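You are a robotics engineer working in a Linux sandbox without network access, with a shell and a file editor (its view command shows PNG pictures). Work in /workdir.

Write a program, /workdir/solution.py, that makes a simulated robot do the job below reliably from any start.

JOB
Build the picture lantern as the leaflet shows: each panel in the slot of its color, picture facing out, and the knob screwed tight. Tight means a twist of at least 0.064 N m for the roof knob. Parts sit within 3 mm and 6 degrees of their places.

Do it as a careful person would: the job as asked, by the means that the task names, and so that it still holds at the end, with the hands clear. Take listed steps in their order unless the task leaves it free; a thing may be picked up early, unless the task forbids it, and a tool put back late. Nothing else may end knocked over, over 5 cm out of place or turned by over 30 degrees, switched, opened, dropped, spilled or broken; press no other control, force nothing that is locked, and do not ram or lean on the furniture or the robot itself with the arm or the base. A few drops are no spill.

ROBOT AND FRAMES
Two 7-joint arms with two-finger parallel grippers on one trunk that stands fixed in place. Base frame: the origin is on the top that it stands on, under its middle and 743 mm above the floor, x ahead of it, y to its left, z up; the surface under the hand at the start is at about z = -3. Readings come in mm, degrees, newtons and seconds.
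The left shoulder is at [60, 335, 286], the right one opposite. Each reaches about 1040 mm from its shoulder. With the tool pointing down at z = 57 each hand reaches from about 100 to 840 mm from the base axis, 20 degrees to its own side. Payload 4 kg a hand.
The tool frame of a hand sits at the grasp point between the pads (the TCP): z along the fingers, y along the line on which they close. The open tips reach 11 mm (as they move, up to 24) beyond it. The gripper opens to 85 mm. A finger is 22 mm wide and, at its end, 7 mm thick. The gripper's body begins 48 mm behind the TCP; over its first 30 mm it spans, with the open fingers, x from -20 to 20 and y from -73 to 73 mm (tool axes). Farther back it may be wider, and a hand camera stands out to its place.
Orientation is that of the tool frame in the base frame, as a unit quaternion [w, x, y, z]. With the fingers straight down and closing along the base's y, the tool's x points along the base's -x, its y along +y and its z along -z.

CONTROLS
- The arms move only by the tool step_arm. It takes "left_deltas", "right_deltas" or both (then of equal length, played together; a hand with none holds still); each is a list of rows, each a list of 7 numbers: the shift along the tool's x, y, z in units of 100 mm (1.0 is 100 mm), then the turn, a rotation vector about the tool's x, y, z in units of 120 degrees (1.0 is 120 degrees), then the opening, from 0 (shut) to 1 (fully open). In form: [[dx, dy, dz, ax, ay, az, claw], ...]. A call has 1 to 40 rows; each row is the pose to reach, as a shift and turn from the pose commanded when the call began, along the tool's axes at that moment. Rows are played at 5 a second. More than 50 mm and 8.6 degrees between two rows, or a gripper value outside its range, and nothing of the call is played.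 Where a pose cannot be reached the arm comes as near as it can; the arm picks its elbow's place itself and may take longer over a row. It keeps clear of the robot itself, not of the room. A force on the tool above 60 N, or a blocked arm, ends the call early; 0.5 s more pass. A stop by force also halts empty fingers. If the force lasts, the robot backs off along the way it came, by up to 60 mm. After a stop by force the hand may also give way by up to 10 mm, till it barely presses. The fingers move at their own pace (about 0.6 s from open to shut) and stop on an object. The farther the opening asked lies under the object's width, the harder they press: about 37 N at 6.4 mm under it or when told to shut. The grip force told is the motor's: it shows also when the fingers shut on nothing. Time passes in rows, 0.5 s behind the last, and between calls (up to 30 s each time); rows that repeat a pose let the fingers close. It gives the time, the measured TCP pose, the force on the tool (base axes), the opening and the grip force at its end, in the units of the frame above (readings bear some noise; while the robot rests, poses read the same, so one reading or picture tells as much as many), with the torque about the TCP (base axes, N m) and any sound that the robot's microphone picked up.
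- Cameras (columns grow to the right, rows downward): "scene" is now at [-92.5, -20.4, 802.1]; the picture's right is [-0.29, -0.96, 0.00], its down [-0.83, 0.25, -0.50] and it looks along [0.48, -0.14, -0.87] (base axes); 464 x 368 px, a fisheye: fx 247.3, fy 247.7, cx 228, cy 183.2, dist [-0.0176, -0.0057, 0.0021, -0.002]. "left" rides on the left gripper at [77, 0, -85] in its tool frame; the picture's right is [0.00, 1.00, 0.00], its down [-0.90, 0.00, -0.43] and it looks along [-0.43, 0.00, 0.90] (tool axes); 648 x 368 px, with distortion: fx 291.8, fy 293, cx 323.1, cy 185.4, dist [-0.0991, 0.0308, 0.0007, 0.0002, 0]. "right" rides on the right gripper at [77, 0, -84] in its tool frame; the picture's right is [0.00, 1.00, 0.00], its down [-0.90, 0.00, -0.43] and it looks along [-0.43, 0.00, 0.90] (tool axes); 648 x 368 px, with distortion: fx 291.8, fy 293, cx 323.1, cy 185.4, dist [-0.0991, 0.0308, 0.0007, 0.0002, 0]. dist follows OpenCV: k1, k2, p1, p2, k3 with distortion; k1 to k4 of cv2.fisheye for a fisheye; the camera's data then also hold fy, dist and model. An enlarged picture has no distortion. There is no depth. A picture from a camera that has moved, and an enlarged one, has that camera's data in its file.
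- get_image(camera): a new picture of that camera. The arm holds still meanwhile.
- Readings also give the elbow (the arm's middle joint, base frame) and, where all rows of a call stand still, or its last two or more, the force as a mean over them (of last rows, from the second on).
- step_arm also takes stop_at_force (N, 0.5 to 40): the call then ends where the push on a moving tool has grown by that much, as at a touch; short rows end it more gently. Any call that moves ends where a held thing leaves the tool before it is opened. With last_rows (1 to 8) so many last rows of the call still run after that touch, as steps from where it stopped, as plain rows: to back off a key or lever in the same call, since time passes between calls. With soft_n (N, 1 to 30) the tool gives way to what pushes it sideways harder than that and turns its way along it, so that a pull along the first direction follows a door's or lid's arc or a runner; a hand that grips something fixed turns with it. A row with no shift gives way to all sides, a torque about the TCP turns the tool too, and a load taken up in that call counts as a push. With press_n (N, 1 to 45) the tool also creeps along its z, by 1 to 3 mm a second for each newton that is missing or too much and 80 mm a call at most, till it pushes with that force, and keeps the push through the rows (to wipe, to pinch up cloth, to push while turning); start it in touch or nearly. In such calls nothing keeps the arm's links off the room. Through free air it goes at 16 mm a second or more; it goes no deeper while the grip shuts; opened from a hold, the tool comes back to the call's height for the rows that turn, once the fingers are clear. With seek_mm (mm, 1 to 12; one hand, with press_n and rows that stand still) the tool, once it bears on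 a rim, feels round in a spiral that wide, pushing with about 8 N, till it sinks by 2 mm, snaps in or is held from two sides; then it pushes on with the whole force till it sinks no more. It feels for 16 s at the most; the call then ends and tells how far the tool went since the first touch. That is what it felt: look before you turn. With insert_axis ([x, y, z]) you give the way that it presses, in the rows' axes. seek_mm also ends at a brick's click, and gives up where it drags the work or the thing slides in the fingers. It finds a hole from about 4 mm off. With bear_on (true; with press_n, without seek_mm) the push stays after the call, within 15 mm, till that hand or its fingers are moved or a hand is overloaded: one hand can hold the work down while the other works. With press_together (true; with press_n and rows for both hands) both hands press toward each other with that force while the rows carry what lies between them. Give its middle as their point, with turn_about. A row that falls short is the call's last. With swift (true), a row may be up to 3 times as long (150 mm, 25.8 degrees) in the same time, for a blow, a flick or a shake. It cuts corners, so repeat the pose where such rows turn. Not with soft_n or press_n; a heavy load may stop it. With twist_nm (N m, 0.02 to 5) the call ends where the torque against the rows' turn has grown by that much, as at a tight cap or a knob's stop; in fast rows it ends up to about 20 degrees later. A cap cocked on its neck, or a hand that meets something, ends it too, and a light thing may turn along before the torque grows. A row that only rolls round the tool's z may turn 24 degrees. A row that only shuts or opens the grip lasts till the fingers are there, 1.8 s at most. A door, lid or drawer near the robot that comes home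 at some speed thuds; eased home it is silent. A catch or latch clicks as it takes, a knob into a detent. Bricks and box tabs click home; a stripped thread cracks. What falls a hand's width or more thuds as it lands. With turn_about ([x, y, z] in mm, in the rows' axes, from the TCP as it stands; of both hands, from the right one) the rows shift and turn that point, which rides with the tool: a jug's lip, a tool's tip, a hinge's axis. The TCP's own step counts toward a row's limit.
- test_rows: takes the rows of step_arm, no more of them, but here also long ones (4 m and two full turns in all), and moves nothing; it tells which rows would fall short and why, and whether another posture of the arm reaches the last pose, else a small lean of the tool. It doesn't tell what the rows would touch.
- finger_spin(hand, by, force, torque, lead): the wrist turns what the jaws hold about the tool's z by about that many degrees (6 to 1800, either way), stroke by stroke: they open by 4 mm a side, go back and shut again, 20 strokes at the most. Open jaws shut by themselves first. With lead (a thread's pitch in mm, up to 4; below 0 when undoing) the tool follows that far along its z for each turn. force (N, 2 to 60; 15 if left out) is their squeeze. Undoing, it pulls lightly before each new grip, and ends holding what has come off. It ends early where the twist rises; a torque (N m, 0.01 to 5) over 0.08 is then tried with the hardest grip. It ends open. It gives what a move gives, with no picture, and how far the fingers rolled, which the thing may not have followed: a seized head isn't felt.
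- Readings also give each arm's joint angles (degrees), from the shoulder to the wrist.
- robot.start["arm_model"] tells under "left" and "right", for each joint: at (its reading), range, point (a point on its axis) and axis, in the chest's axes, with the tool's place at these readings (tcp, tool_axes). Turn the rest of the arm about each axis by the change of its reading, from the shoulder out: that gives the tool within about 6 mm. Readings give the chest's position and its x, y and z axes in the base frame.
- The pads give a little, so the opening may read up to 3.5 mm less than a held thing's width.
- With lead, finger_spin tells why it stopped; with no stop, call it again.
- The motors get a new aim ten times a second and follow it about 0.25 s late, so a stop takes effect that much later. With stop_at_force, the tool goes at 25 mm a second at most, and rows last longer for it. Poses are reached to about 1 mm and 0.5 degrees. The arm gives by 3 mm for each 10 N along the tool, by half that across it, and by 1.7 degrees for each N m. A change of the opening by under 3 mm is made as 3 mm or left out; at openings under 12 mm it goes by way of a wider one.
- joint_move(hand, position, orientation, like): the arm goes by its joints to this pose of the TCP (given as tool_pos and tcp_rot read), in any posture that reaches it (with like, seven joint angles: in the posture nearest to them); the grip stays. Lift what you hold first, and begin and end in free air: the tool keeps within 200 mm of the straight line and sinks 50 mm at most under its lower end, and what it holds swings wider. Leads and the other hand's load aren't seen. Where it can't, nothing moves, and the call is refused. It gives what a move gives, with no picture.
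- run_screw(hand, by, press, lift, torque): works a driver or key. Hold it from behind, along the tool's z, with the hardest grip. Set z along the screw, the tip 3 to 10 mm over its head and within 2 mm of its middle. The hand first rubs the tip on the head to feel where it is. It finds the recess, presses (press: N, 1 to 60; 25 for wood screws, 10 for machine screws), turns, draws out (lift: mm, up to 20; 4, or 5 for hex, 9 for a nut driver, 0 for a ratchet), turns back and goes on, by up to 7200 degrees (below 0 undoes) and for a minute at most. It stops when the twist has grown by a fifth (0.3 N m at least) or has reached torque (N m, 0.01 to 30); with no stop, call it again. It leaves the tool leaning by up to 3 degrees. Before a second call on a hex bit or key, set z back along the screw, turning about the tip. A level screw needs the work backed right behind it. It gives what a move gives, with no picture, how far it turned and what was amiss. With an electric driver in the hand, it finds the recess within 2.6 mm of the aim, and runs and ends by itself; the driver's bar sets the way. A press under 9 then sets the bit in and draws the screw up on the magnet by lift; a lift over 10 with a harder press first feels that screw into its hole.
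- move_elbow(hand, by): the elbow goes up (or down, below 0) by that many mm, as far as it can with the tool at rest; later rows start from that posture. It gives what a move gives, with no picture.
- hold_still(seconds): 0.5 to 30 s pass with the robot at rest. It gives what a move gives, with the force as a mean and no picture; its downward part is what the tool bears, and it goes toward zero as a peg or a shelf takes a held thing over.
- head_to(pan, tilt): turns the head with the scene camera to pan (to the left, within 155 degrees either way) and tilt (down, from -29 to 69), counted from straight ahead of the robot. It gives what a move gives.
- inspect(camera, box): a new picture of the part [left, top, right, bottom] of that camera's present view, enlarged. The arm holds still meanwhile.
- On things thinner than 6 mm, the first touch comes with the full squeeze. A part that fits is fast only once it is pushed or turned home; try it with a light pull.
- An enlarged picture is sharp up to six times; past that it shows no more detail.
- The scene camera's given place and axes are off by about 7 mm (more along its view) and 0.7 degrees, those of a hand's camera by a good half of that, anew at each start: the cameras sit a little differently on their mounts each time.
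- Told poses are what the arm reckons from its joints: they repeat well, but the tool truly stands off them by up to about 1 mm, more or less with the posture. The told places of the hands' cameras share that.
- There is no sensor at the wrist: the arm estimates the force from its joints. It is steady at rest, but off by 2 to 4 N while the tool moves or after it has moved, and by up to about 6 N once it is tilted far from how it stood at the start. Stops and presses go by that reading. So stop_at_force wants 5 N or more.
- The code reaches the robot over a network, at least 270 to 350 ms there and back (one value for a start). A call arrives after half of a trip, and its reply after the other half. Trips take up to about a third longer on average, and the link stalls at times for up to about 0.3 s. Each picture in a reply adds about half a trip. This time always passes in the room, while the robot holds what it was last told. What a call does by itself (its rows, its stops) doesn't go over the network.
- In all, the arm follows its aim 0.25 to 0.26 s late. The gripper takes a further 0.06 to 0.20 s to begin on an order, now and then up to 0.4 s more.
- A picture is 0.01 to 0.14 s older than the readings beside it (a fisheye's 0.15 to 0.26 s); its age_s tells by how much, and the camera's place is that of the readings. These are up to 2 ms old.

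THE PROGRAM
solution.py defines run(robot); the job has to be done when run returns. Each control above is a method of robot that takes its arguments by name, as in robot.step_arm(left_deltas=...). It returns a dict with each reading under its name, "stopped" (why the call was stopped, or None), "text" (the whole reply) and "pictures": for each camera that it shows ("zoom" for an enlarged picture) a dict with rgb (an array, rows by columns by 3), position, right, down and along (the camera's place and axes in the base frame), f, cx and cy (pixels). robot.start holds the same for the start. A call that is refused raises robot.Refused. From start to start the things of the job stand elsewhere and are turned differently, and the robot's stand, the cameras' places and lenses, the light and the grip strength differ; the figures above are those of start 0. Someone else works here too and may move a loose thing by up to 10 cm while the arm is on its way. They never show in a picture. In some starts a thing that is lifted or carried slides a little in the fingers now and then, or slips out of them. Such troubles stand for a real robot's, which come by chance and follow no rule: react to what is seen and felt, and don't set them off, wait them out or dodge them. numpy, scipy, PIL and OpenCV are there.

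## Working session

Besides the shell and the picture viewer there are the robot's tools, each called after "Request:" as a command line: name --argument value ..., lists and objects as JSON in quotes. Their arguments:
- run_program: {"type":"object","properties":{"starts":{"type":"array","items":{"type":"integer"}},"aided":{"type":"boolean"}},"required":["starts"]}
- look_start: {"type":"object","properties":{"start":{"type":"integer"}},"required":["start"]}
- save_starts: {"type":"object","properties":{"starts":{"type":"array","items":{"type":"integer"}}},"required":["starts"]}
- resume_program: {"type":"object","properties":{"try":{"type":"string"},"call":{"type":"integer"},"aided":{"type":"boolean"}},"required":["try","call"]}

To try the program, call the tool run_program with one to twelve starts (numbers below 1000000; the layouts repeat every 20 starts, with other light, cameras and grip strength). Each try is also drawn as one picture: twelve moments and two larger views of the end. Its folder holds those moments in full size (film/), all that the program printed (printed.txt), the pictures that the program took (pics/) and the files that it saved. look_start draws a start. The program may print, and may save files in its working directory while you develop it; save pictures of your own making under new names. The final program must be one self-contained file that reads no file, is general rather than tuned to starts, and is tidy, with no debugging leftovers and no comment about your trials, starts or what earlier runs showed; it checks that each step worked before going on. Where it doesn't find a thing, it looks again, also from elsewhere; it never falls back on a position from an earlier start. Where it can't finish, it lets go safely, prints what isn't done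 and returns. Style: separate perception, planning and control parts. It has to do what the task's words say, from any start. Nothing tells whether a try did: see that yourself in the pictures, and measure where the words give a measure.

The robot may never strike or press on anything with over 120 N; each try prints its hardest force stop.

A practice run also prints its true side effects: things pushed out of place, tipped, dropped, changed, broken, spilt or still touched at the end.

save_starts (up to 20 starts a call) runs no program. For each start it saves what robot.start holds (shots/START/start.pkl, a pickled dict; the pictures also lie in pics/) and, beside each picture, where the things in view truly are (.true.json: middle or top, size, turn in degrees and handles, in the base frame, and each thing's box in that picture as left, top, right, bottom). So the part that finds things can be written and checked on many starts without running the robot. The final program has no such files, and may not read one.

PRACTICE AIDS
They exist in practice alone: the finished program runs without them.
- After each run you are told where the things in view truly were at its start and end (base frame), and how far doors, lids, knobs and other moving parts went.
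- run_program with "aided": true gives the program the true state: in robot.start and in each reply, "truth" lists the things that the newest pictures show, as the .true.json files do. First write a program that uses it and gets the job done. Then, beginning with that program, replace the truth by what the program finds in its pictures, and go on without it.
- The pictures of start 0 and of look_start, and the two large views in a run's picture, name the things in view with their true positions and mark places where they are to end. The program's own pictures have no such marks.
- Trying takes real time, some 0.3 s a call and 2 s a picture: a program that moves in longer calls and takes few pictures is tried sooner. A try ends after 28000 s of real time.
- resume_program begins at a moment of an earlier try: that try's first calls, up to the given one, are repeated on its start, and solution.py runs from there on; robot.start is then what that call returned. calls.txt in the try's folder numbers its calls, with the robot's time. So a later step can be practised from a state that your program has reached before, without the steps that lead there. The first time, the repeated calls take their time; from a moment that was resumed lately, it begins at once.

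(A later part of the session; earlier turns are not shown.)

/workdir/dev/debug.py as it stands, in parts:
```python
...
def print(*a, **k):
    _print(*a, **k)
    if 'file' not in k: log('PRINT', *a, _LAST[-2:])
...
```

```bash
cd /workdir; cat src/60_reach.py src/65_grasp.py src/70_control.py
```

```text
# ======================================================================================
# Planning: reach, routes and viewpoints
# ======================================================================================

def lean(tool):
    """The tool's angle from pointing straight down."""
    return 180 - tilt(tool)


class ArmModel:
    """Closed-form kinematics of an arm that keeps its elbow up."""

    def __init__(self, start, side):
        model = start["arm_model"][side]
        joints = np.array(model["point"])
        self.mirror = HANDS[side]
        self.shoulder = joints[1] + start["chest position"]
        self.upper, self.fore = norm(joints[3] - joints[1]), norm(joints[5] - joints[3])
        self.hand = norm(model["tcp"] - joints[5])
        self.parked = shift(*self.shoulder + [350, 130 * self.mirror, 20]) @ turn(z=180) @ DOWN

    def wrist(self, tool):
        """The wrist's place, from the shoulder."""
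        return tool[..., :3, 3] - self.hand * tool[..., :3, 2] - self.shoulder

    def posture(self, tool):
        """The seven joint angles, for one tool pose or an array of them."""
        def undone(axis, about_z, about_y):
            level = (axis[..., 0] + 1j * axis[..., 1]) * np.exp(-1j * np.radians(about_z))
            upright = (axis[..., 2] + 1j * level.real) * np.exp(-1j * np.radians(about_y))
            return np.stack([upright.imag, level.imag, upright.real], axis=-1)

        wrist = self.wrist(tool)
        span = np.clip(norm(wrist, axis=-1), self.upper - self.fore + 1, self.upper + self.fore - 1)
        bend = np.degrees(np.arccos((span**2 - self.upper**2 - self.fore**2) / (2 * self.upper * self.fore)))
        rise = np.degrees(np.arccos((span**2 + self.upper**2 - self.fore**2) / (2 * self.upper * span)))
        bearing, pitch = heading(wrist), zenith(wrist) - rise
        across, along = (undone(tool[..., :3, k], bearing, pitch + bend) for k in (0, 2))
        swivel, flex = wrap(2 * heading(along)) / 2, zenith(along) * np.sign(along[..., 0])
        roll = heading(-undone(across, swivel, flex))
        return np.array([-self.mirror * bearing, pitch, 0 * pitch, bend, self.mirror * swivel, flex, self.mirror * roll])

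    def strain(self, tool):
        """A cost that grows towards the joints' limits and is infinite out of reach."""
        bearing, _, _, bend, swivel, flex, roll = self.posture(tool)
        twist = wrap(swivel + roll)
        roll = twist - swivel * np.minimum(1, abs(flex) / 30)
        room = np.array([(143.5 - bend) / 6, (bend - 18) / 25, (112 - abs(flex)) / 20, (120 - abs(bearing)) / 20,
                         (165 - np.maximum(abs(roll), abs(twist))) / 50])
        return np.where(room < 0, np.inf, np.maximum(0, 1 - room) ** 2).sum(axis=0) + 0.2 * (twist / 180) ** 2

    def awkwardness(self, point):
        """How badly a point suits this arm for work from above."""
        away = point - self.shoulder
        return min(self.strain(shift(*point) @ turn(z=heading(away) + 180) @ DOWN), 3) + norm(away) / 200

    def sweep(self, start, end, last_joint, bulge, straight):
        """Poses from start to end, straight or round the shoulder; the wrist rolls the way that it is free to."""
        def describe(tool, near=0.0):
            wrist, slant = self.wrist(tool), swing(-UP, tool[:3, 2])
            roll = near + wrap(heading((slant.T @ tool)[:3, 0]) - heading(wrist) - near)
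            return [*tool[:3, 3], norm(wrist[:2]), heading(wrist), roll, *turn_vector(slant)]

        def poses(count):
            states = np.linspace(describe(start, -self.mirror * last_joint), describe(end), count)
            for phase, (x, y, z, radius, bearing, roll, *slant) in zip(np.linspace(0, np.pi, count), states):
                tool, outwards = turn(*slant) @ turn(z=bearing + roll + 180) @ DOWN, turn(z=bearing)[:3, 0]
                if not straight:
                    x, y, _ = self.shoulder + radius * outwards + self.hand * tool[:3, 2]
                yield shift(*bulge * np.sin(phase) * outwards + [x, y, z]) @ tool

        steps = np.array([gap(a, b) for a, b in itertools.pairwise(poses(9))])
        return list(poses(int(8 * (steps / [38, 7.5]).max()) + 2))


def plan_route(model, start, last_joint, end, moving, bodies, floor):
    """Up, across as low over the floor as is clear, and down; or None. moving: the hand and its load, in the tool's frame."""
    def room(tool, body, enough):
        return min(clearance(shape, tool @ pose, [body], enough) for shape, pose in moving)

    lowest = max(min(start[2, 3], end[2, 3]), floor)
    wide, narrow = [20] * len(bodies), [min(room(start, body, 5), room(end, body, 5)) - 1 for body in bodies]
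    detours = sorted(itertools.product(range(0, 260, 20), (0, -70, 70, -150, 150)), key=lambda d: d[0] + abs(d[1]))
    for margins, (rise, bulge) in itertools.product((wide, narrow), detours):
        ends = (shift(z=max(0, lowest + rise - tool[2, 3])) @ tool for tool in (start, end))
        path = model.sweep(*ends, last_joint, bulge, straight=len(moving) > 1)
        in_reach = np.isfinite(model.strain(np.array(path))).tolist()
        if in_reach == sorted(in_reach) and all(
                room(tool, body, margin) >= margin for tool in path[:0:-1] for body, margin in zip(bodies, margins)):
            return path + [end]
    return None


def plan_viewpoints(model, mount, points, screens, bodies, wish, partner=None):
    """Clear tool poses, well apart, whose camera sees the points; the best first.

    wish: azimuth, elevation and distance of the camera; partner: another eye, whose line of sight is best crossed.
    """
    (azimuth, elevation, distance), centre, options, offered = wish, points.mean(axis=0), [], []
    for offset, (rise, stretch) in itertools.product(range(-180, 180, 15), ((0, 1), (12, 1), (0, 0.85), (8, 1.2))):
        camera = shift(*centre) @ turn(z=azimuth + offset - 90) @ turn(x=90 + elevation + rise) @ shift(z=-stretch * distance)
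        tool = camera @ inv(mount)
        hidden = 1 - unhidden(points, camera[:3, 3], screens).mean()
        in_line = 0 if partner is None else np.cos(np.radians(azimuth + offset - heading(partner - centre))) ** 4
        options.append((model.strain(tool) + (offset / 70) ** 2 + rise / 20 + 4 * abs(stretch - 1) + 6 * hidden + 2 * in_line, tool))
    for cost, tool in sorted(options, key=lambda option: option[0]):
        if np.isfinite(cost) and all(gap(tool, other)[0] > 90 for other in offered) and clearance(gripper(85), tool, bodies) > 22:
            offered.append(tool)
            yield tool


# ======================================================================================
# Planning: grips, places and ways into the seats
# ======================================================================================

STANDOFF = 55.0  # how far from a grip the hand begins its approach
HEADROOM = 180.0  # the least height at which an empty hand crosses the board


@dataclass
class Grip:
    tool: np.ndarray  # the tool's pose in the part's frame
    width: float
    opening: float  # on the way there
    cost: float


@dataclass
class Transfer:
    side: str
    grip: Grip
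    place: Place
    cost: float


def pinches(frame, pitch, width, cost):
    """Grips that close along the frame's y with its origin 4 mm inside the finger tips, opened wide or narrow."""
    tool = frame @ turn(y=pitch) @ DOWN @ shift(z=4 - finger_reach(width))
    openings = {min(width + 8, 85): 0.4, min(width + 22, 85): 0.0}
    return [Grip(tool, width, opening, cost + extra) for opening, extra in openings.items()]


def panel_grips():
    """By the faces, deep or at the rim, and by opposite edges."""
    for spin, pitch in itertools.product(SIDES[1::2], range(-90, 91, 15)):
        yield from pinches(shift(z=44) @ spin @ turn(y=pitch) @ shift(z=6), 0, 4, abs(pitch) / 30)
    for spin, rim, pitch in itertools.product(SIDES[1::2], range(0, 360, 45), range(-45, 46, 15)):
        point = np.round(turn(y=rim)[:3, 2]) * [22, 0, 29]
        yield from pinches(shift(z=40) @ spin @ shift(*point), rim + pitch, 4, 2.5)
    for quarter, spin, face, pitch in itertools.product(range(4), SIDES[::2], (1, -1), range(0, 91, 15)):
        sine, cosine = turn(y=pitch)[[0, 2], 2]
        for depth, along in itertools.product((1.2, 5, 9), (22, 4, -14)):
            frame = shift(z=40) @ turn(x=90 * quarter) @ spin @ shift(face * (11 * cosine + 4 * sine - depth), 0, along)
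            yield from pinches(frame, face * pitch, (66, 80)[quarter % 2], 3 + quarter % 2 - depth / 9 - along / 100)


def roof_grips():
    """By the chimney, and from below by the plug."""
    for spin, pitch in itertools.product(SIDES, range(-90, 91, 15)):
        yield from pinches(spin @ shift(6 * (pitch / 90) ** 3, 0, 35 + abs(pitch) / 12), pitch, 25.4, abs(pitch) / 40)
    for spin, pitch in itertools.product(SIDES, range(-45, 46, 15)):
        sine, cosine = turn(y=abs(pitch))[[0, 2], 2]
        yield from pinches(spin @ shift(z=8.7 - 4 * cosine - 11 * sine), 180 + pitch, 67, 3 + abs(pitch) / 30)


def round_grips(low, high, width):
    """Across the diameter, at heights from low to high."""
    for spin, pitch in itertools.product(range(0, 360, 15), range(-120, 121, 15)):
        z = np.interp(abs(pitch), [0, 20, 50, 90], [low, high, high, low])
        yield from pinches(shift(z=z) @ turn(z=spin), pitch, width, abs(pitch) / 60)


def knob_grips():
    """Across the diameter, and from end to end."""
    yield from round_grips(6, 9.5, 25.5)
    for spin, pitch in itertools.product(SIDES[1::2], range(-45, 46, 15)):
        yield from pinches(shift(z=11.85) @ turn(y=90) @ spin, pitch, 23.7, 4)


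def grips_of(part):
    """All the ways to hold a part; those of a round part are counted from its highest side."""
    if part.folds:
        return list(panel_grips() if part.shape is PANEL else roof_grips())
    grips = round_grips(11, 14, 36) if part.shape is LIGHT else knob_grips()
    return [replace(grip, tool=turn(z=heading(part.pose[2, :3])) @ grip.tool) for grip in grips]


def free_spots(part, bench, count=4):
    """Places on the board, in the base's frame, that have the most room round them."""
    spots = np.array(list(itertools.product((-20, 10, 40), (-200, -160, -120, 120, 160, 200), [0.0])))
    room = np.min([shape.distance(apply(inv(pose) @ bench.board, spots + 8 * UP)) for shape, pose in bench.standing(part)], axis=0)
    chosen = []
    for spot in spots[np.argsort(-room)]:
        if all(norm(spot - other) > 65 for other in chosen):
            chosen.append(spot)
    return [bench.board_turn @ shift(*spot) for spot in chosen[:count]]


def rests_of(part, bench, attitude, cost):
    """(cost, place) where the part can be let go on the bare board, in this attitude and facing any way."""
    pose = placed(attitude, np.zeros(3)) @ shift(*-part.shape.middle)
    pose = shift(z=2 - apply(pose, part.shape.corners)[:, 2].min()) @ pose
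    places = [Place(bench.base, spot @ turn(z=spin) @ pose) for spot in free_spots(part, bench) for spin in range(0, 360, 30)]
    return [(cost, place) for place in places if clearance(part.shape, place.pose, bench.standing(part)) > 15]


def stages_of(part, bench):
    """Lists of (cost, place), each one grip farther from the goal: the seat, upright, lying, and just out of a corner."""
    def tilted(degrees, cost):
        return rests_of(part, bench, turn(y=-degrees) @ turn(z=-heading(part.pose[2, :3])), cost)

    yield [(0.0, part.seat.turned(spin)) for spin in range(0, 360, {0: 15, 4: 90}.get(part.folds, 360))]
    if part.shape is PANEL:
        racks = [rack for rack in bench.racks() if clearance(PANEL, rack.pose, bench.standing(part, rack)) > 5]
        slots = [(6.0, Place(rack, np.eye(4), 10)) for rack in racks] + [(6.5, replace(part.seat, final=False))]
        yield [(cost, slot.turned(spin)) for cost, slot in slots for spin in (0, 180)]
        yield rests_of(part, bench, turn(y=-90 * np.sign(part.pose[2, 0])), 2)
    else:
        yield tilted(0, 6) + tilted(12, 6.4) + tilted(32 if part.shape is ROOF else 24, 8)
        yield tilted(135 if part.shape is ROOF else 90, 2)
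    yield tilted(tilt(part.pose), 25)


def lifted(pose):
    """A part's pose once it is free of what it stood in or on."""
    return shift(*26 * (pose[:3, 2] if tilt(pose) < 10 else UP)) @ pose


def fallen(part, bench):
    """A dropped part's pose when it first strikes something."""
    pose, bodies = part.pose, bench.obstacles(part)
    while pose[2, 3] > bench.board[2, 3] and (room := clearance(part.shape, pose, bodies)) > 1:
        pose = shift(z=-room) @ pose
    return pose


def hovering(part, place):
    """The part's pose over a place; it touches nothing there even if it has slid in the fingers."""
    outside = 10 * (part.shape is PANEL and place.final)
    return shift(z=place.depth + max(part.slide + 4, 22)) @ place.pose @ shift(outside)


def way_in(place):
    """A part's poses from just over the rim down into its place, wiggling where it enters."""
    rim = place.pose @ shift(z=place.depth)
    wiggle = [shift(*ring(0.5, z, 5)[k % 5]) for k, z in enumerate(np.arange(0.5, -2.5, -0.15))]
    return [rim @ pose for pose in (shift(z=3), *wiggle, shift(z=-3), shift(z=-place.depth - 0.5))]


def cheapest(costs, extras):
    """The index of about the lowest entry of an array of costs, or None; the extras are added to it only as needed.

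    An extra is (axes, function): a further cost that is dear to work out and depends on the index along these axes.
    """
    priorities, added = costs.copy(), set()
    while np.isfinite(priorities.min(initial=np.inf)):
        index = np.unravel_index(priorities.argmin(), costs.shape)
        for axes, extra in extras:
            key = [index[axis] for axis in axes]
            if (extra, *key) not in added:
                added.add((extra, *key))
                entries, more = tuple(i if axis in axes else slice(None) for axis, i in enumerate(index)), extra(*key)
                costs[entries] += more
                priorities[entries] += more - 0.15
                break
        else:
            return index
    return None


class TransferPlanner:
    """Chooses the hand, grip and place that bring a part to its seat, or else to where it can be gripped better."""

    def __init__(self, part, bench, models, grips, failures=()):
        """failures: (hand, tool pose) of picks that came to nothing; grips near them are shunned."""
        self.part, self.bench, self.models, self.grips, self.failures = part, bench, models, grips, failures
        self.holds = np.array([grip.tool for grip in grips])
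        self.standing, self.obstacles = bench.standing(part), bench.obstacles(part)

    def plan(self, first_stage=0):
        """The best transfer from where the part is, or None."""
        plans, nearer = [], None
        for stage, places in enumerate(stages_of(self.part, self.bench)):
            if any(plan.cost < 8 * stage for plan in plans):
                break
            if stage >= first_stage and (plan := self.best(self.part.pose, places, nearer if stage == 2 else None)):
                plans.append(plan)
            nearer = places
        return min(plans, key=lambda plan: plan.cost, default=None)

    def best(self, pose, places, onward=None):
        """The best transfer from a pose to one of the places, and from there on to one of the onward places."""
        def pick_cost(grip):
            return self.crowding(pose, self.grips[grip], self.grips[grip].opening, 1 / 6)

        def place_cost(grip, place):
            return self.crowding(places[place][1].pose, self.grips[grip], min(self.grips[grip].width + 10, 85), 1)

        def route_cost(side, grip, place):
            return self.route_cost(self.models[sides[side]], pose, self.grips[grip], places[place][1])

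        def onward_cost(place):
            plan = self.best(places[place][1].pose, onward)
            return plan.cost - bounds[place] if plan else np.inf

        pose, sides = shift(z=-clearance(self.part.shape, pose, self.bench.ground, 0)) @ pose, list(self.models)
        costs = self.reach_costs(pose, places)
        extras = [((1,), pick_cost), ((1, 2), place_cost), ((0, 1, 2), route_cost)]
        if onward is not None:
            bounds = [self.reach_costs(place.pose, onward).min(initial=np.inf) for _, place in places]
            costs += bounds
            extras.insert(2, ((2,), onward_cost))
        index = cheapest(costs, extras)
        return index and Transfer(sides[index[0]], self.grips[index[1]], places[index[2]][1], costs[index])

    def reach_costs(self, pose, places):
        """For each hand, grip and place, the cost of the transfer as far as it is quick to work out."""
        def reach_cost(model, tools):
            cost = model.strain(tools) + model.strain(tools @ shift(z=-STANDOFF)) + (lean(tools) / 50) ** 4 + lean(tools) / 100
            return np.where((lean(tools) < 62) & np.isfinite(model.strain(shift(z=90) @ tools)), cost, np.inf)

        costs = np.full((len(self.models), len(self.grips), len(places)), np.inf)
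        usable = lean(pose @ self.holds) < 62
        if any(place.final for _, place in places):
            # The knob is screwed about the tool's axis, and a panel's edges must stay free.
            usable &= (lean(self.holds) < (1 if self.part.shape is KNOB else 50)) & [grip.width < 60 for grip in self.grips]
        holds, goals = self.holds[usable], np.reshape([place.pose for _, place in places], (-1, 4, 4))
        for row, (side, model) in zip(costs, self.models.items()):
            picks = np.array([grip.cost for grip in self.grips])[usable] + reach_cost(model, pose @ holds)
            for hand, tool in self.failures:
                unlike = norm((pose @ holds - tool) / [0.6, 0.6, 0.6, 15], axis=(1, 2))
                picks += (1.5 if hand == side else 0.7) * np.exp(-unlike)
            row[usable] = picks[:, None] + reach_cost(model, goals @ holds[:, None]) + [cost for cost, _ in places]
        return costs + norm(goals[:, :3, 3] - pose[:3, 3], axis=1) / 300

    def crowding(self, pose, grip, opening, dread):
        """A cost that grows as the hand, in this grip and on its way to it, comes near other things or the verge."""
        hand, tool = gripper(round(opening)), pose @ grip.tool
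        deepest = tool @ shift(z=finger_reach(grip.width) - finger_reach(opening))
        room = clearance(hand, deepest, self.obstacles, 1)
        if room < -0.5:
            return np.inf
        standoff = tool @ shift(z=-STANDOFF)
        way = [deepest, tool @ shift(z=-STANDOFF / 2), standoff, shift(z=50) @ standoff, shift(z=100) @ standoff]
        beside = min(clearance(hand, step, self.standing, 15) for step in way)
        if beside < -0.5:
            return np.inf
        trespass = 6 - min(clearance(hand, step, self.bench.verge, 6) for step in (tool, standoff))
        return 1 - room + (1 - beside / 15) ** 2 + dread * trespass

    def route_cost(self, model, pose, grip, place):
        """Infinite unless there is a way to the grip and on to the place."""
        bodies, level = self.obstacles + self.bench.verge, self.bench.board[2, 3]
        moving = [(gripper(round(grip.opening)), np.eye(4)), (self.part.shape, inv(grip.tool))]
        legs = ((model.parked, pose @ grip.tool @ shift(z=-STANDOFF), moving[:1], level + HEADROOM),
                (lifted(pose) @ grip.tool, hovering(self.part, place) @ grip.tool, moving, level))
        routes = (plan_route(model, start, model.posture(start)[-1], end, load, bodies, floor) for start, end, load, floor in legs)
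        return 0.0 if all(routes) else np.inf


# ======================================================================================
# Control
# ======================================================================================

class Trouble(Exception):
    """A step did not work."""


class Arm:
    """Moves one hand and keeps its latest reading."""

    def __init__(self, robot, side):
        self.robot, self.side, self.reading = robot, side, robot.start
        self.model = ArmModel(robot.start, side)
        self.camera = Camera(robot, side, robot.start["pictures"][side], lambda: self.tool)
        self.opening = 85.0

    @property
    def tool(self):
        pose = shift(*self.reading[f"{self.side}_tool_pos"])
        pose[:3, :3] = Rotation.from_quat(np.roll(self.reading[f"{self.side}_tcp_rot"], -1)).as_matrix()
        return pose

    @property
    def width(self):
        return self.reading[f"{self.side}_gripper_width"]

    @property
    def loaded(self):
        squeezing = self.reading[f"{self.side}_grip_force"] > 5 and self.width > self.opening + 2
        return squeezing and "left the tool" not in str(self.reading.get("stopped"))

    @property
    def joints(self):
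        return self.reading[f"{self.side}_joint angles"]

    @property
    def body(self):
        return gripper(round(self.width)), self.tool

    def call(self, control, **arguments):
        """Runs one of the robot's controls. Returns why it stopped early, or None."""
        try:
            self.reading = control(**arguments)
        except self.robot.Refused as refusal:
            raise Trouble(f"the {self.side} arm refused a move: {refusal}") from refusal
        return self.reading["stopped"]

    def follow(self, poses, pace=45.0, **options):
        """Goes through the poses, at most pace mm a row. Returns why it stopped early, or None."""
        path = [self.tool]
        for start, end in itertools.pairwise([self.tool, *poses]):
            step = step_between(start, end)
            count = int(max(norm(step[:3]) / pace, norm(step[3:]) / 8)) + 1
            path += [start @ nudge(step * (k + 1) / count) for k in range(count)]
        for first in range(0, len(path) - 1, 40):
            steps = np.array([step_between(path[first], pose) for pose in path[first + 1:first + 41]])
            rows = np.c_[steps[:, :3] / 100, steps[:, 3:] / 120, np.full(len(steps), self.opening / 85)]
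            if stopped := self.call(self.robot.step_arm, **{f"{self.side}_deltas": rows.tolist()}, **options):
                return stopped
        return None

    def move(self, poses, **options):
        """Goes through the poses in free air and checks that it got there."""
        stopped = self.follow(poses, **options)
        if stopped:
            raise Trouble(f"the {self.side} hand was stopped: {stopped}")
        if max(gap(self.tool, poses[-1])) > 2:
            self.follow(poses[-1:], **options)
        if max(gap(self.tool, poses[-1])) > 4:
            raise Trouble(f"the {self.side} hand fell short")

    def feel_to(self, target):
        """Goes slowly and exactly to the target unless it touches something. Returns how far it stayed off."""
        for _ in range(3):
            touched = self.follow([target], pace=5, stop_at_force=8)
            if touched or gap(self.tool, target)[0] < 0.9:
                break
        return gap(self.tool, target)[0]

    def travel(self, target, bodies, floor, load=()):
        """Goes over the bodies to the target; load holds what is carried, in the tool's frame."""
        moving = [(gripper(round(max(self.width, self.opening))), np.eye(4)), *load]
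        if abs(self.joints[2]) > 30:
            self.call(self.robot.move_elbow, hand=self.side, by=200)
        route = plan_route(self.model, self.tool, self.joints[-1], target, moving, bodies, floor)
        if route is None:
            raise Trouble(f"the {self.side} hand has no clear way")
        self.move(route)

    def untangle(self):
        """Goes up and then, by its joints, into the usual posture high over the parking place."""
        goal = shift(z=90) @ self.model.parked
        self.follow([placed(self.tool, np.r_[self.tool[:2, 3], goal[2, 3]])], pace=25)
        self.call(self.robot.joint_move, hand=self.side, position=goal[:3, 3].tolist(), like=self.model.posture(goal).tolist(),
                  orientation=np.roll(Rotation.from_matrix(goal[:3, :3]).as_quat(), 1).tolist())

    def set_opening(self, opening):
        self.opening = float(np.clip(opening, 0, 85))
        self.follow([self.tool] * 2)

    def screw(self):
        """Turns the knob on by one stroke and lets go of it. Returns whether the full twist was reached."""
        stopped = self.call(self.robot.finger_spin, hand=self.side, by=120, lead=THREAD_PITCH, torque=KNOB_TORQUE)
        self.opening = 38.0
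        return "torque asked" in str(stopped)
```

```bash
cd /workdir; cat dev/lg.sh; sh dev/lg.sh 023 19 205 310 "recognise|travel.*(464|465)|follow_base" | cut -c1-190
```

```text
# lg.sh run start from to [pattern to drop]
awk -v a=$3 -v b=$4 '{n=substr($1,2)+0; if ($0 !~ /^\[/ || (n>=a && n<=b)) print}' /workdir/runs/$1_start$2/log.txt | grep -vE "${5:-recognise}" | sed -E "s/ +/ /g; s/\[ /[/g; s/ \]/]/g; s/'//g; s/ tilt 0.0//; s/ [0-9]+s\]/]/" | cut -c1-190
[211] === transfer yellow panel
[214] travel left [427. 472. 216.] lean 17 [126 -28 148 94 3 73 -48]
[217] travel left [450. 262. 216.] lean 17 [160 -36 123 94 37 84 12]
[218] picture_side 0.124
[218] examine yellow panel [366.3 343.5 0.8] yaw -173.2 tilt 3.2 0.88/0.88 | vs truth [-0. -0.5 -0.3] tilt 3
[218] plan left final True c1.1 w 4 26 pitch 0 leans 3 0 to base [275.7 85.5 5.1] yaw -83.0
[220] travel left [359. 343. 126.] lean 3 [128 -22 123 132 32 36 55]
[221] confirm [366.3 343.4 1.5] yaw -173.5 tilt 3.5 0.94/0.82 | vs truth [-0.2 -0.7 0.4] tilt 3
[223] opening -6 4.0 [362.3 343.7 71.9] [-0.9, 1.2, -0.5]
[224] guide 1 short [-0.13 -0.01 0.44 0. -0. -0.] F [0. 0.9 -1.1] w 4.0
[226] travel left [277. 76. 128.] lean 0 [175 -46 99 124 54 61 -113]
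[227] travel right [308. -103. 260.] lean 27 [16 3 -3 120 -31 57 -81]
[230] measure yellow panel [9.28 0.19 51.64 -0.15 0.45 -0.48] [0.60/0.93, 0.87/0.74] base [272.6 121. 1.1] yaw 6.7 
[231] guide 2 short [-0.28 -0.99 0.04 0.05 -0.02 -0.02] F [0.6 1.2 -1.8] w 4.0
[234] measure yellow panel [0.06 -0.24 17.39 0.11 -0.17 0.04] [0.69/0.90, 0.93/0.68] base [272.3 121.2 1.1] yaw 6.8 
[235] STOP step_arm stopped in row 19 (left hand): touch
[235] guide 22 short [1.1 3.08 15.3 0.23 -0.06 0.62] F [1. 0.6 -1.] w 4.0
[238] measure yellow panel [1.13 2.48 14.47 0.07 -0.15 0.64] [0.67/0.89, 0.93/0.70] base [272.3 121.1 1.1] yaw 6.8 
[239] guide 1 short [0.08 -0.5 -0.32 -0.01 -0.11 -0.] F [1.1 0.3 -2.3] w 4.0
[242] measure yellow panel [1.2 2.24 16.93 0.09 -0.16 0.64] [0.69/0.88, 0.93/0.69] base [272.1 121.2 1.1] yaw 6.9 
[243] guide 2 short [-0.08 0.27 -0.27 0.1 -0.05 0.06] F [0.8 -0.1 -1.1] w 4.0
[246] measure yellow panel [0.11 0.33 17. 0.03 -0.14 0.12] [0.68/0.89, 0.93/0.68] base [272.3 121.1 1.1] yaw 6.8 
[247] STOP step_arm stopped in row 19 (left hand): touch
[247] guide 22 short [0.64 2.18 15.2 0.03 -0.14 0.12] F [1.1 -0.9 -0.4] w 4.0
[250] measure yellow panel [0.44 1.93 14.35 0.02 -0.11 0.15] [0.64/0.88, 0.93/0.67] base [272.5 121.1 1.1] yaw 6.7 
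[251] guide 1 short [0.23 -0.12 -0.25 -0.01 -0.11 -0.] F [1.2 -0.5 -1.3] w 4.0
[254] measure yellow panel [0.39 1.65 16.77 0.03 -0.17 0.05] [0.69/0.88, 0.93/0.68] base [272.3 121. 1.1] yaw 6.8 
[255] guide 2 short [0.29 0.85 0.47 0.03 -0.17 0.05] F [0. -1. -0.6] w 4.0
[258] measure yellow panel [0.4 1.03 17.16 0.04 -0.11 0.13] [0.67/0.88, 0.93/0.68] base [272.3 121. 1.1] yaw 6.8 
[259] guide 2 short [0.34 1.3 0.46 -0.08 -0.1 0.13] F [-0.7 -1.1 -0.8] w 4.0
[262] measure yellow panel [0.34 1.28 17.83 0.01 -0.16 0.07] [0.68/0.90, 0.92/0.67] base [272.4 121. 1.] yaw 6.8 
[263] guide 2 short [0.27 0.21 5.03 0.13 -0.05 0.07] F [-0.1 0.2 -0.7] w 4.0
[266] measure yellow panel [0.42 0.15 21.61 0.05 -0.16 0.19] [0.66/0.91, 0.94/0.68] base [272.4 121.1 1.] yaw 6.8 
[267] guide 2 short [0.65 1.92 -0.19 0.27 -0.29 0.65] F [-0.1 2. -1.4] w 4.0
[270] measure yellow panel [0.69 2.43 17.57 0.34 -0.17 0.55] [0.68/0.89, 0.93/0.68] base [272.3 121.1 1.] yaw 6.8 
[271] guide 2 short [0.57 -0.73 3.97 -0.11 -0.15 -0.36] F [0.3 -0.1 -0.6] w 4.0
[274] measure yellow panel [0.23 -1.13 20.28 -0.13 -0.02 -0.36] [0.67/0.90, 0.94/0.67] base [272.2 121.1 1.] yaw 6.9 
[275] guide 2 short [-0.45 0.25 -0.22 -0.12 0.09 0.09] F [1.1 -0.6 -0.7] w 4.0
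[278] measure yellow panel [-0.04 0.15 17.09 -0.1 -0.11 -0.02] [0.68/0.89, 0.91/0.67] base [272.4 121.1 1.] yaw 6.8 
[279] guide 22 short [1.65 3.49 15.39 0.47 -0.26 0.56] F [1.2 0.1 -0.3] w 4.0
[282] measure yellow panel [1.19 3.37 14.71 0.35 -0.18 0.63] [0.68/0.88, 0.92/0.70] base [272.2 121.1 1.] yaw 6.9 
[283] guide 1 short [-0.68 -0.23 -0.28 0.01 0.11 -0.12] F [0.8 0.4 -0.7] w 4.0
[286] measure yellow panel [0.86 3.19 16.92 0.39 -0.12 0.57] [0.69/0.88, 0.92/0.69] base [272.4 121.1 1.] yaw 6.8 
[287] guide 2 short [-0.24 -0.65 -0.09 -0.29 -0.09 -0.] F [1.2 0.2 -0.5] w 4.0
[290] measure yellow panel [-0.17 -0.42 17.21 -0.13 -0.25 -0.07] [0.68/0.90, 0.89/0.67] base [272.4 121.1 1.] yaw 6.8 
[291] guide 22 short [-0.11 1.06 12.71 -0.26 -0.47 0.04] F [-2.6 -0.6 -0.5] w 4.0
[294] measure yellow panel [-0.23 0.29 11.74 -0.43 -0.21 -0.35] [0.70/0.90, 0.92/0.67] base [272.6 121.2 1.] yaw 7.3 
[295] guide 1 short [-0. 1.72 -0.35 0.36 0.21 0.12] F [0.9 -1.4 -0.6] w 4.0
[298] measure yellow panel [-0.02 1.76 16.74 -0.1 -0.17 -0.32] [0.70/0.89, 0.91/0.66] base [272.7 121.1 1.] yaw 7.3 
[299] guide 2 short [-0.14 0.06 0.04 -0.1 -0.17 0.14] F [0.7 0.1 0.1] w 4.0
[302] measure yellow panel [0.11 0.13 13.93 -0.12 -0.48 0.02] [0.68/0.89, 0.90/0.66] base [272.8 121.2 1.] yaw 7.2 
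[303] guide 1 short [0.1 -0.41 0.73 -0.01 -0.11 -0.] F [0.9 0. -0.3] w 4.0
[306] measure yellow panel [-0.03 -0.22 17.67 -0.16 -0.32 0.13] [0.69/0.89, 0.90/0.68] base [272.7 121.1 1.] yaw 7.3 
[307] STOP step_arm stopped in row 12 (left hand): touch
[307] guide 22 short [0.69 2.33 14.48 0.42 -0.24 0.47] F [0.6 0.6 -1.] w 4.0
[307] trouble: the yellow panel did not go in
[307] PRINT Trying again: the yellow panel did not go in. [0.69/0.89, 0.90/0.68]
[308] plan left final False c6.7 w 4.0 4.0 pitch 0 leans 1 0 to base [277.3 85.4 5.] yaw -82.7
[309] travel right [310. -103. 260.] lean 27 [15 3 -3 119 -31 57 -82]
```

```bash
cd /workdir; sh dev/lg.sh 023 19 0 135 "recognise|follow_base|measure|guide" | cut -c1-170; sed -n 1,45p runs/023_start19/calls.txt | cut -c1-200
```

```text
[4] travel left [414. 457. 306.] lean 0 [128 -11 146 96 7 75 16]
[5] travel right [413. -464. 306.] lean 0 [12 12 41 96 -8 75 30]
[14] travel left [293. 133. 178.] lean 23 [143 -25 112 126 0 44 92]
[18] trouble: the left hand fell short
[20] travel left [414. 457. 306.] lean 0 [101 -26 97 97 26 80 -8]
[23] trouble: the left hand fell short
[25] travel left [414. 457. 306.] lean 0 [106 -49 72 97 47 98 -33]
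[27] travel left [205. 116. 163.] lean 11 [168 -9 98 138 29 40 94]
[30] travel left [309. 80. 175.] lean 0 [175 -26 116 117 30 54 -29]
[33] travel left [365. 169. 145.] lean 23 [157 -36 132 110 8 57 -62]
[37] trouble: the left hand fell short
[40] travel left [414. 457. 306.] lean 0 [108 -52 69 97 50 102 -36]
[42] travel left [333. 94. 228.] lean 31 [174 -67 86 85 37 107 109]
[43] calibrate 5 [2.77 -3.23 0.48 -0.04 0.19 -0.08] [272.4 121. 0.8] yaw 6.7
[45] travel left [414. 457. 306.] lean 0 [130 -11 148 97 6 74 17]
[48] travel right [298. 110. 189.] lean 23 [42 37 -10 82 -18 69 113]
[50] travel right [169. 130. 157.] lean 23 [94 32 5 97 24 55 70]
[52] travel right [290. 158. 187.] lean 0 [78 38 23 78 -14 67 11]
[54] travel right [372. 94. 157.] lean 23 [59 48 32 72 -40 86 -36]
[57] travel right [247. 132. 189.] lean 23 [98 37 26 85 9 66 -104]
[58] calibrate 5 [-0.75 0. -3.84 -0.26 -0.49 0.31] [271.9 121.2 1.1] yaw 6.7
[59] travel right [413. -464. 306.] lean 0 [2 11 28 96 -5 75 27]
[59] head [-4.78 2.11 -13.02 -0.06 -0.46 0.88] turn 0.0 | vs truth [-0.1 0.2 0.3] tilt 0
[66] locate tea light [173.3 277.4 -4.4] yaw -103.2 tilt 17.4
[68] locate orange panel [379.2 239.3 1.2] yaw 6.8 tilt 3.5
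[70] locate blue panel [415.9 -73.5 1.2] yaw 6.6 tilt 3.3
[72] locate yellow panel [367.3 343.8 1.2] yaw 6.7 tilt 3.9
[74] locate green panel [403.6 30.7 1.1] yaw 6.6 tilt 3.2
[80] locate roof [215.6 -10.4 0.2] yaw -172.3 tilt 15.0
[86] locate knob [250.8 -100.1 6.] yaw 124.9 tilt 8.0
[86] === transfer tea light
[89] travel right [280. 248. 188.] lean 17 [66 51 13 52 -26 84 -68]
[91] travel right [103. 184. 188.] lean 17 [68 30 -34 98 38 49 115]
[92] examine tea light [171.9 276.4 -2.1] yaw -1.7 tilt 16.7 0.84/0.86 | vs truth [-0.4 0.6 -0.4] tilt 17
[92] plan right final True c2.3 w 36 58 pitch 15 leans 12 15 to base [271.6 121. 14.1] yaw 96.6
[96] travel right [163. 261. 83.] lean 12 [101 48 34 86 -34 44 -91]
[97] confirm [172. 275.9 -1.9] yaw -1.6 tilt 16.9 0.69/0.61 | vs truth [-0.3 0.2 -0.2] tilt 17
[99] opening 26 34.0 [166.4 271.8 30.3] [0.0, -0.7, -0.1]
[102] travel right [274. 125. 73.] lean 15 [59 51 -10 74 7 70 -8]
[104] travel left [255. 313. 229.] lean 27 [109 5 151 134 -25 70 -40]
[116] opening 45 45.5 [274.8 126.4 46.8] [0.8, 1.5, -0.4]
[122] travel left [414. 457. 306.] lean 0 [122 -12 137 96 9 75 13]
[124] travel right [413. -464. 306.] lean 0 [-10 10 13 96 -2 75 24]
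[131] === transfer orange panel
[134] travel left [454. 329. 217.] lean 17 [145 -29 145 95 4 73 -50]
1 1.5 s head_to
2 1.8 s get_image
3 4.2 s move_elbow
4 10.2 s step_arm
5 16.3 s step_arm
6 16.6 s inspect
7 17.1 s inspect
8 19.6 s inspect
9 20.4 s inspect
10 21.2 s inspect
11 22.1 s inspect
12 23.1 s inspect
13 24.5 s move_elbow
14 29.1 s step_arm
15 29.4 s inspect
16 32.9 s move_elbow
17 35.7 s step_arm
18 36.7 s step_arm
19 37.8 s move_elbow
20 42.4 s step_arm
21 44.2 s move_elbow
22 48.5 s step_arm
23 49.5 s step_arm
24 50.7 s move_elbow
25 54.3 s step_arm
26 57.7 s move_elbow
27 63.9 s step_arm
28 64.2 s inspect
29 65.8 s move_elbow
30 70.8 s step_arm
31 71.1 s inspect
32 72.8 s move_elbow
33 76.3 s step_arm
34 76.6 s inspect
35 78.8 s move_elbow
36 81.5 s step_arm
37 82.5 s step_arm
38 83.6 s move_elbow
39 87.4 s step_arm
40 88.4 s step_arm
41 91.2 s move_elbow
42 97.8 s step_arm
43 98.1 s inspect
44 101.0 s move_elbow
45 107.6 s step_arm
```

```bash
cd /workdir; cat dev/debug.py; cat dev/resume.py
```

```text
# ---- development logging ----
import time, pickle, traceback
np.set_printoptions(precision=2, suppress=True, linewidth=200, legacy='1.25')
_LOG = open('log.txt', 'w'); _N = [0]; _T = [0.0]; _TRUTH = {}; _B = [None]
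_NAMES = {'base': 'lantern base', 'tea light': 'battery tea light', 'roof': 'lantern roof', 'knob': 'roof knob', 'green panel': 'tulip panel', 'yellow panel': 'sun panel', 'orange panel': 'leaf panel', 'blue panel': 'snowflake panel'}
def log(*a): print(f'[{_N[0]} {_T[0]:.0f}s]', *a, file=_LOG, flush=True)
def _ps(p): return 'None' if p is None else f"{p[:3,3].round(1)} yaw {heading(p[:3,0]):.1f} tilt {tilt(p):.1f}"
def _tr(part):
    t = _TRUTH.get(_NAMES.get(part.name))
    return '' if t is None or part.pose is None else f"| vs truth {(part.middle - t['centre']).round(1)} tilt {t['tilt']}"
class _Spy:
    def __init__(s, r): s.r = r; s.start = r.start; s.Refused = r.Refused
    def __getattr__(s, n):
        def f(**k):
            _N[0] += 1
            o = getattr(s.r, n)(**k)
            _T[0] = o.get('time_s', _T[0])
            for t in o.get('truth', []): _TRUTH[t['name']] = t
            if o.get('stopped'): log('   STOP', n, o['stopped'].split(';')[0].replace('the force on the tool changed by as much as was asked', 'touch'))
            for line in o['text'].split('\n'):
                if 'sound' in line or 'heard' in line: log('   SOUND', line)
            if n in ('finger_spin', 'joint_move'): log('  ', n, o.get('fingers rolled'), np.round(o[k['hand'] + '_joint angles']).astype(int))
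            return o
        return f
def _wrap(owner, name, after=None, before=None):
    g = globals(); f = getattr(owner, name) if owner else g[name]
    def w(*a, **k):
        if before: before(*a, **k)
        r = f(*a, **k)
        if after: after(r, *a, **k)
        return r
    setattr(owner, name, w) if owner else g.__setitem__(name, w)
_LAST = []
_wrap(Trouble, '__init__', lambda r, s, *a: log('   trouble:', *a))
_FITS = []
_wrap(View, '__init__', lambda r, v, *a: setattr(v, 'call', _N[0]))
def _shape_name(sh):
    return next((k for k, v in globals().items() if v is sh), None) or next(f'gripper({w})' for w in range(100) if gripper(w) is sh)
def _fit(r, part, starts, views, others, **k):
    import sys
    _LAST.append(f'{r.edges:.2f}/{r.paint:.2f}')
    _FITS.append(dict(call=_N[0], part=part.name, by=sys._getframe(2).f_code.co_name, starts=starts, views=[(v.call, v.pose) for v in views], others=[(_shape_name(s), p) for s, p in others],
                      kw=k, pose=r.pose, edges=r.edges, paint=r.paint, truth=_TRUTH.get(_NAMES.get(part.name))))
_wrap(None, 'best_fit', _fit)
_wrap(Arm, 'set_opening', lambda r, a, o: log('  opening', round(o), a.width, a.tool[:3, 3].round(1), a.reading[a.side + '_force']))
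_wrap(None, 'recognise', lambda r, part, *a, **k: part.name != 'base' and log('  recognise', part.name, _ps(r.pose), _LAST[-1]))
_wrap(None, 'picture_side', lambda r, *a: log('  picture_side', round(r, 3)))
_wrap(None, 'calibrate', lambda r, s, *a: log('calibrate', len(s), step_between(np.eye(4), r[0]), _ps(r[1])))
_wrap(Lookout, 'has_moved', lambda r, s, p: r and log('MOVED?', p.name, _LAST[-1], _tr(p)))
_wrap(Lookout, 'locate', lambda r, s, p: log('  locate', p.name, _ps(r)))
_wrap(Lookout, 'follow_base', lambda r, s, p: log('  follow_base', _ps(s.bench.base.pose), _LAST[-1], _tr(s.bench.base)))
_wrap(Lookout, 'aim', lambda r, s, a, p, *x: r or log('NO VIEWPOINT', a.side, p.name))
_wrap(TransferPlanner, 'plan', lambda r, s, **k: r and log('plan', r.side, 'final', r.place.final, f'c{r.cost:.1f}', 'w', r.grip.width, r.grip.opening, 'pitch', round(lean(r.grip.tool)), 'leans', round(lean(s.part.pose @ r.grip.tool)), round(lean(r.place.pose @ r.grip.tool)), 'to', r.place.holder.name, _ps(r.place.pose)))
_wrap(Lookout, 'find_base', lambda r, s: log('head', step_between(np.eye(4), s.head.correction), 'turn', heading(s.bench.board_turn[:3, 0]), _tr(s.bench.base)))
_wrap(Lookout, 'examine', lambda r, s, p: log('examine', p.name, _ps(p.pose), _LAST[-1], _tr(p)))
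_wrap(Lookout, 'confirm', lambda r, s, a, p: log('confirm', _ps(p.pose), _LAST[-1], _tr(p)))
def _rel(p, h):
    if p.seat and h is p.seat.holder:
        q = inv(p.seat.pose) @ p.pose; return np.r_[q[:3, 3], turn_vector(swing(UP, q[:3, 2]))[:2], wrap(heading(q[:3, 0]) * p.folds) / max(p.folds, 1)]
    return step_between(h.pose, p.pose)
_wrap(Lookout, 'measure', lambda r, s, p, h, *a, **k: log('  measure', p.name, _rel(p, h), _LAST[-2:], h.name, _ps(h.pose), (wrap(_TRUTH['roof knob']['yaw'] - _TRUTH['lantern roof']['yaw']) if 'roof knob' in _TRUTH and 'lantern roof' in _TRUTH and p.name in ('knob', 'roof') else '')))
def _force(a): return f"F {np.array(a.reading[a.side + '_force'])} w {a.width}"
_wrap(Builder, 'guide', lambda r, s, a, p, poses, **k: log('  guide', len(poses), 'short', step_between(poses[-1], p.pose), _force(a)))
_wrap(Arm, 'travel', lambda r, a, t, *x, **k: log('  travel', a.side, t[:3, 3].round(), 'lean', round(lean(t)), np.round(a.joints).astype(int)))
def _save(tag):
    b = _B[0]
    pickle.dump(dict(poses={p.name: p.pose for p in [b.bench.base] + b.bench.parts}, corr={c.name: c.correction for c in [b.lookout.head] + [a.camera for a in b.arms.values()]},
                     pending=[p.name for p in b.pending], openings={h: a.opening for h, a in b.arms.items()}, start=b.robot.start, head=b.lookout.head.lens), open(f'state_{_N[0]}_{tag}.pkl', 'wb'))
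_wrap(Builder, 'transfer', before=lambda s, p: (_B.__setitem__(0, s), log('=== transfer', p.name), _save(p.name.split()[0])))
_print = print
def print(*a, **k):
    _print(*a, **k)
    if 'file' not in k: log('PRINT', *a, _LAST[-2:])
_run = run
def run(robot):
    t0 = time.time()
    try: _run(_Spy(robot))
    except Exception: log(traceback.format_exc()); _print('CRASH')
    finally: pickle.dump(_FITS, open('fits.pkl', 'wb')); log('real time', round(time.time() - t0), 'cpu', round(time.process_time()))


def resumed(robot, path):
    st = pickle.load(open(path, 'rb'))
    spy = _Spy(robot); spy.start = st['start']
    b = Builder(spy)
    r = spy.hold_still(seconds=0.5)
    for a in b.arms.values():
        a.reading = r; a.camera.correction = st['corr'][a.side]; a.opening = st['openings'][a.side]
    b.lookout.head.correction = st['corr']['scene']
    for p in [b.bench.base] + b.bench.parts: p.pose = st['poses'][p.name]
    b.pending = [p for p in b.bench.parts if p.name in st['pending']]
    _B[0] = b
    return b
```

```bash
cd /workdir; ls shots; python3 - <<'E'
import pickle,glob,numpy as np
for s in sorted(int(p.split('/')[1]) for p in glob.glob('shots/*/start.pkl')):
    d=pickle.load(open(f'shots/{s}/start.pkl','rb'))
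    print(s, np.round(d['left_joint angles']).astype(int), np.round(d['left_tool_pos']), '|', np.round(d['right_joint angles']).astype(int), np.round(d['right_tool_pos']))
print(d['arm_model']['left']['range'])
E
grep -l joint_move runs/*/log.txt | head
```

```text
0
1
10
11
12
13
14
15
16
17
18
19
2
3
4
5
6
7
8
9
0 [  5  17 -30  83   9  82 146] [436. 144. 336.] | [-18  28 -50  83  22  79 146] [ 497. -220.  291.]
1 [ 98 -20  70 103  19  84 148] [353. 294. 346.] | [ 38  19  -7  90   2  72 135] [375. -34. 278.]
2 [-36  19 -72  92  18  82 142] [403. 221. 337.] | [-17  30 -52  84  24  78 144] [ 501. -212.  278.]
3 [-53  34 -84  99  34  79 143] [434. 327. 274.] | [ 19  26 -23  80  10  76 137] [456. -65. 277.]
4 [ -11   21   30   84  -11   78 -138] [441. 566. 303.] | [ 42  19  -4  85   1  76 135] [376. -21. 296.]
5 [ -8  31 -41  86  21  71 144] [510. 190. 241.] | [-22  20 -56  99  18  70 141] [ 415. -198.  269.]
6 [  12   20   39   98  -14   67 -149] [458. 448. 246.] | [ 47  20   2  78  -1  82 135] [377.  -2. 325.]
7 [-34  20 -71  92  19  82 142] [406. 215. 331.] | [-16  33 -54  84  27  77 141] [ 505. -202.  264.]
8 [-26  32 -61  89  28  76 142] [488. 239. 266.] | [  6  23 -34  88  13  73 139] [ 444. -116.  276.]
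9 [  18   12   50   88   -9   84 -148] [416. 469. 355.] | [ 46  21   0  83   0  76 134] [377.  -3. 294.]
10 [-44  38 -90  85  38  94 136] [458. 294. 342.] | [ 21  24 -18  80   7  77 141] [454. -76. 292.]
11 [  7  23 -33  84  12  77 139] [446. 111. 296.] | [-44  40 -84  98  40  80 134] [ 455. -298.  252.]
12 [  2  19 -35  81  11  83 143] [438. 138. 340.] | [-19  26 -48  83  19  80 150] [ 492. -232.  303.]
13 [  3  22 -36  87  13  75 140] [442. 128. 289.] | [  37   34   66   83  -31   83 -150] [ 530. -342.  281.]
14 [-24  32 -57  90  28  74 142] [491. 234. 251.] | [-17  27 -50  80  20  82 148] [ 497. -221.  310.]
15 [ -1  22 -40  90  14  73 139] [438. 140. 276.] | [-32  31 -68  86  29  82 142] [ 480. -254.  301.]
16 [ 18  37 -25  61  15  84 141] [541.  56. 284.] | [-44  33 -74  85  32  86 150] [ 485. -332.  313.]
17 [ -3  18 -39  84  11  82 144] [433. 155. 338.] | [-11  20 -46  96  15  71 142] [ 426. -175.  272.]
18 [   8   10   38   89   -6   83 -150] [407. 477. 353.] | [ 49  24   0  68   0  89 131] [374.  38. 354.]
19 [120 -41  77  97  40  93 136] [425. 339. 321.] | [ 41  19  -4  86   1  75 135] [375. -24. 295.]
[[-175.0, 175.0], [-126.0, 126.0], [-175.0, 175.0], [2.0, 145.0], [-175.0, 175.0], [-117.0, 117.0], [-175.0, 175.0]]
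```

```bash
cd /workdir; for r in runs/02[123]_*; do echo -n "$r: "; grep -h "travel" $r/log.txt | sed -E 's/.*travel (left|right).*lean [0-9]+ \[(.*)\]/\1 \2/' | awk '{j=$4<0?-$4:$4; if (j>m[$1]) m[$1]=j; if (j>75) n[$1]++} END {print "maxJ3 L", m["left"], "n", n["left"]+0, " R", m["right"], "n", n["right"]+0}'; done
```

```text
runs/021_start12: maxJ3 L 39 n 0  R 54 n 0
runs/021_start14: maxJ3 L 36 n 0  R 39 n 0
runs/021_start15: maxJ3 L 45 n 0  R 41 n 0
runs/021_start16: maxJ3 L 49 n 0  R 51 n 0
runs/021_start17: maxJ3 L 37 n 0  R 42 n 0
runs/021_start18: maxJ3 L 47 n 0  R 48 n 0
runs/021_start19: maxJ3 L 152 n 9  R 46 n 0
runs/021_start2: maxJ3 L 43 n 0  R 44 n 0
runs/021_start7: maxJ3 L 67 n 0  R 49 n 0
runs/021_start8: maxJ3 L 55 n 0  R 37 n 0
runs/022_start7: maxJ3 L 67 n 0  R 54 n 0
runs/023_start1: maxJ3 L 96 n 1  R 54 n 0
runs/023_start12: maxJ3 L 42 n 0  R 53 n 0
runs/023_start14: maxJ3 L 37 n 0  R 55 n 0
runs/023_start15: maxJ3 L 44 n 0  R 50 n 0
runs/023_start16: maxJ3 L 44 n 0  R 52 n 0
runs/023_start17: maxJ3 L 58 n 0  R 66 n 0
runs/023_start18: maxJ3 L 47 n 0  R 47 n 0
runs/023_start19: maxJ3 L 151 n 42  R 47 n 0
runs/023_start2: maxJ3 L 44 n 0  R 44 n 0
runs/023_start8: maxJ3 L 54 n 0  R 50 n 0
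```

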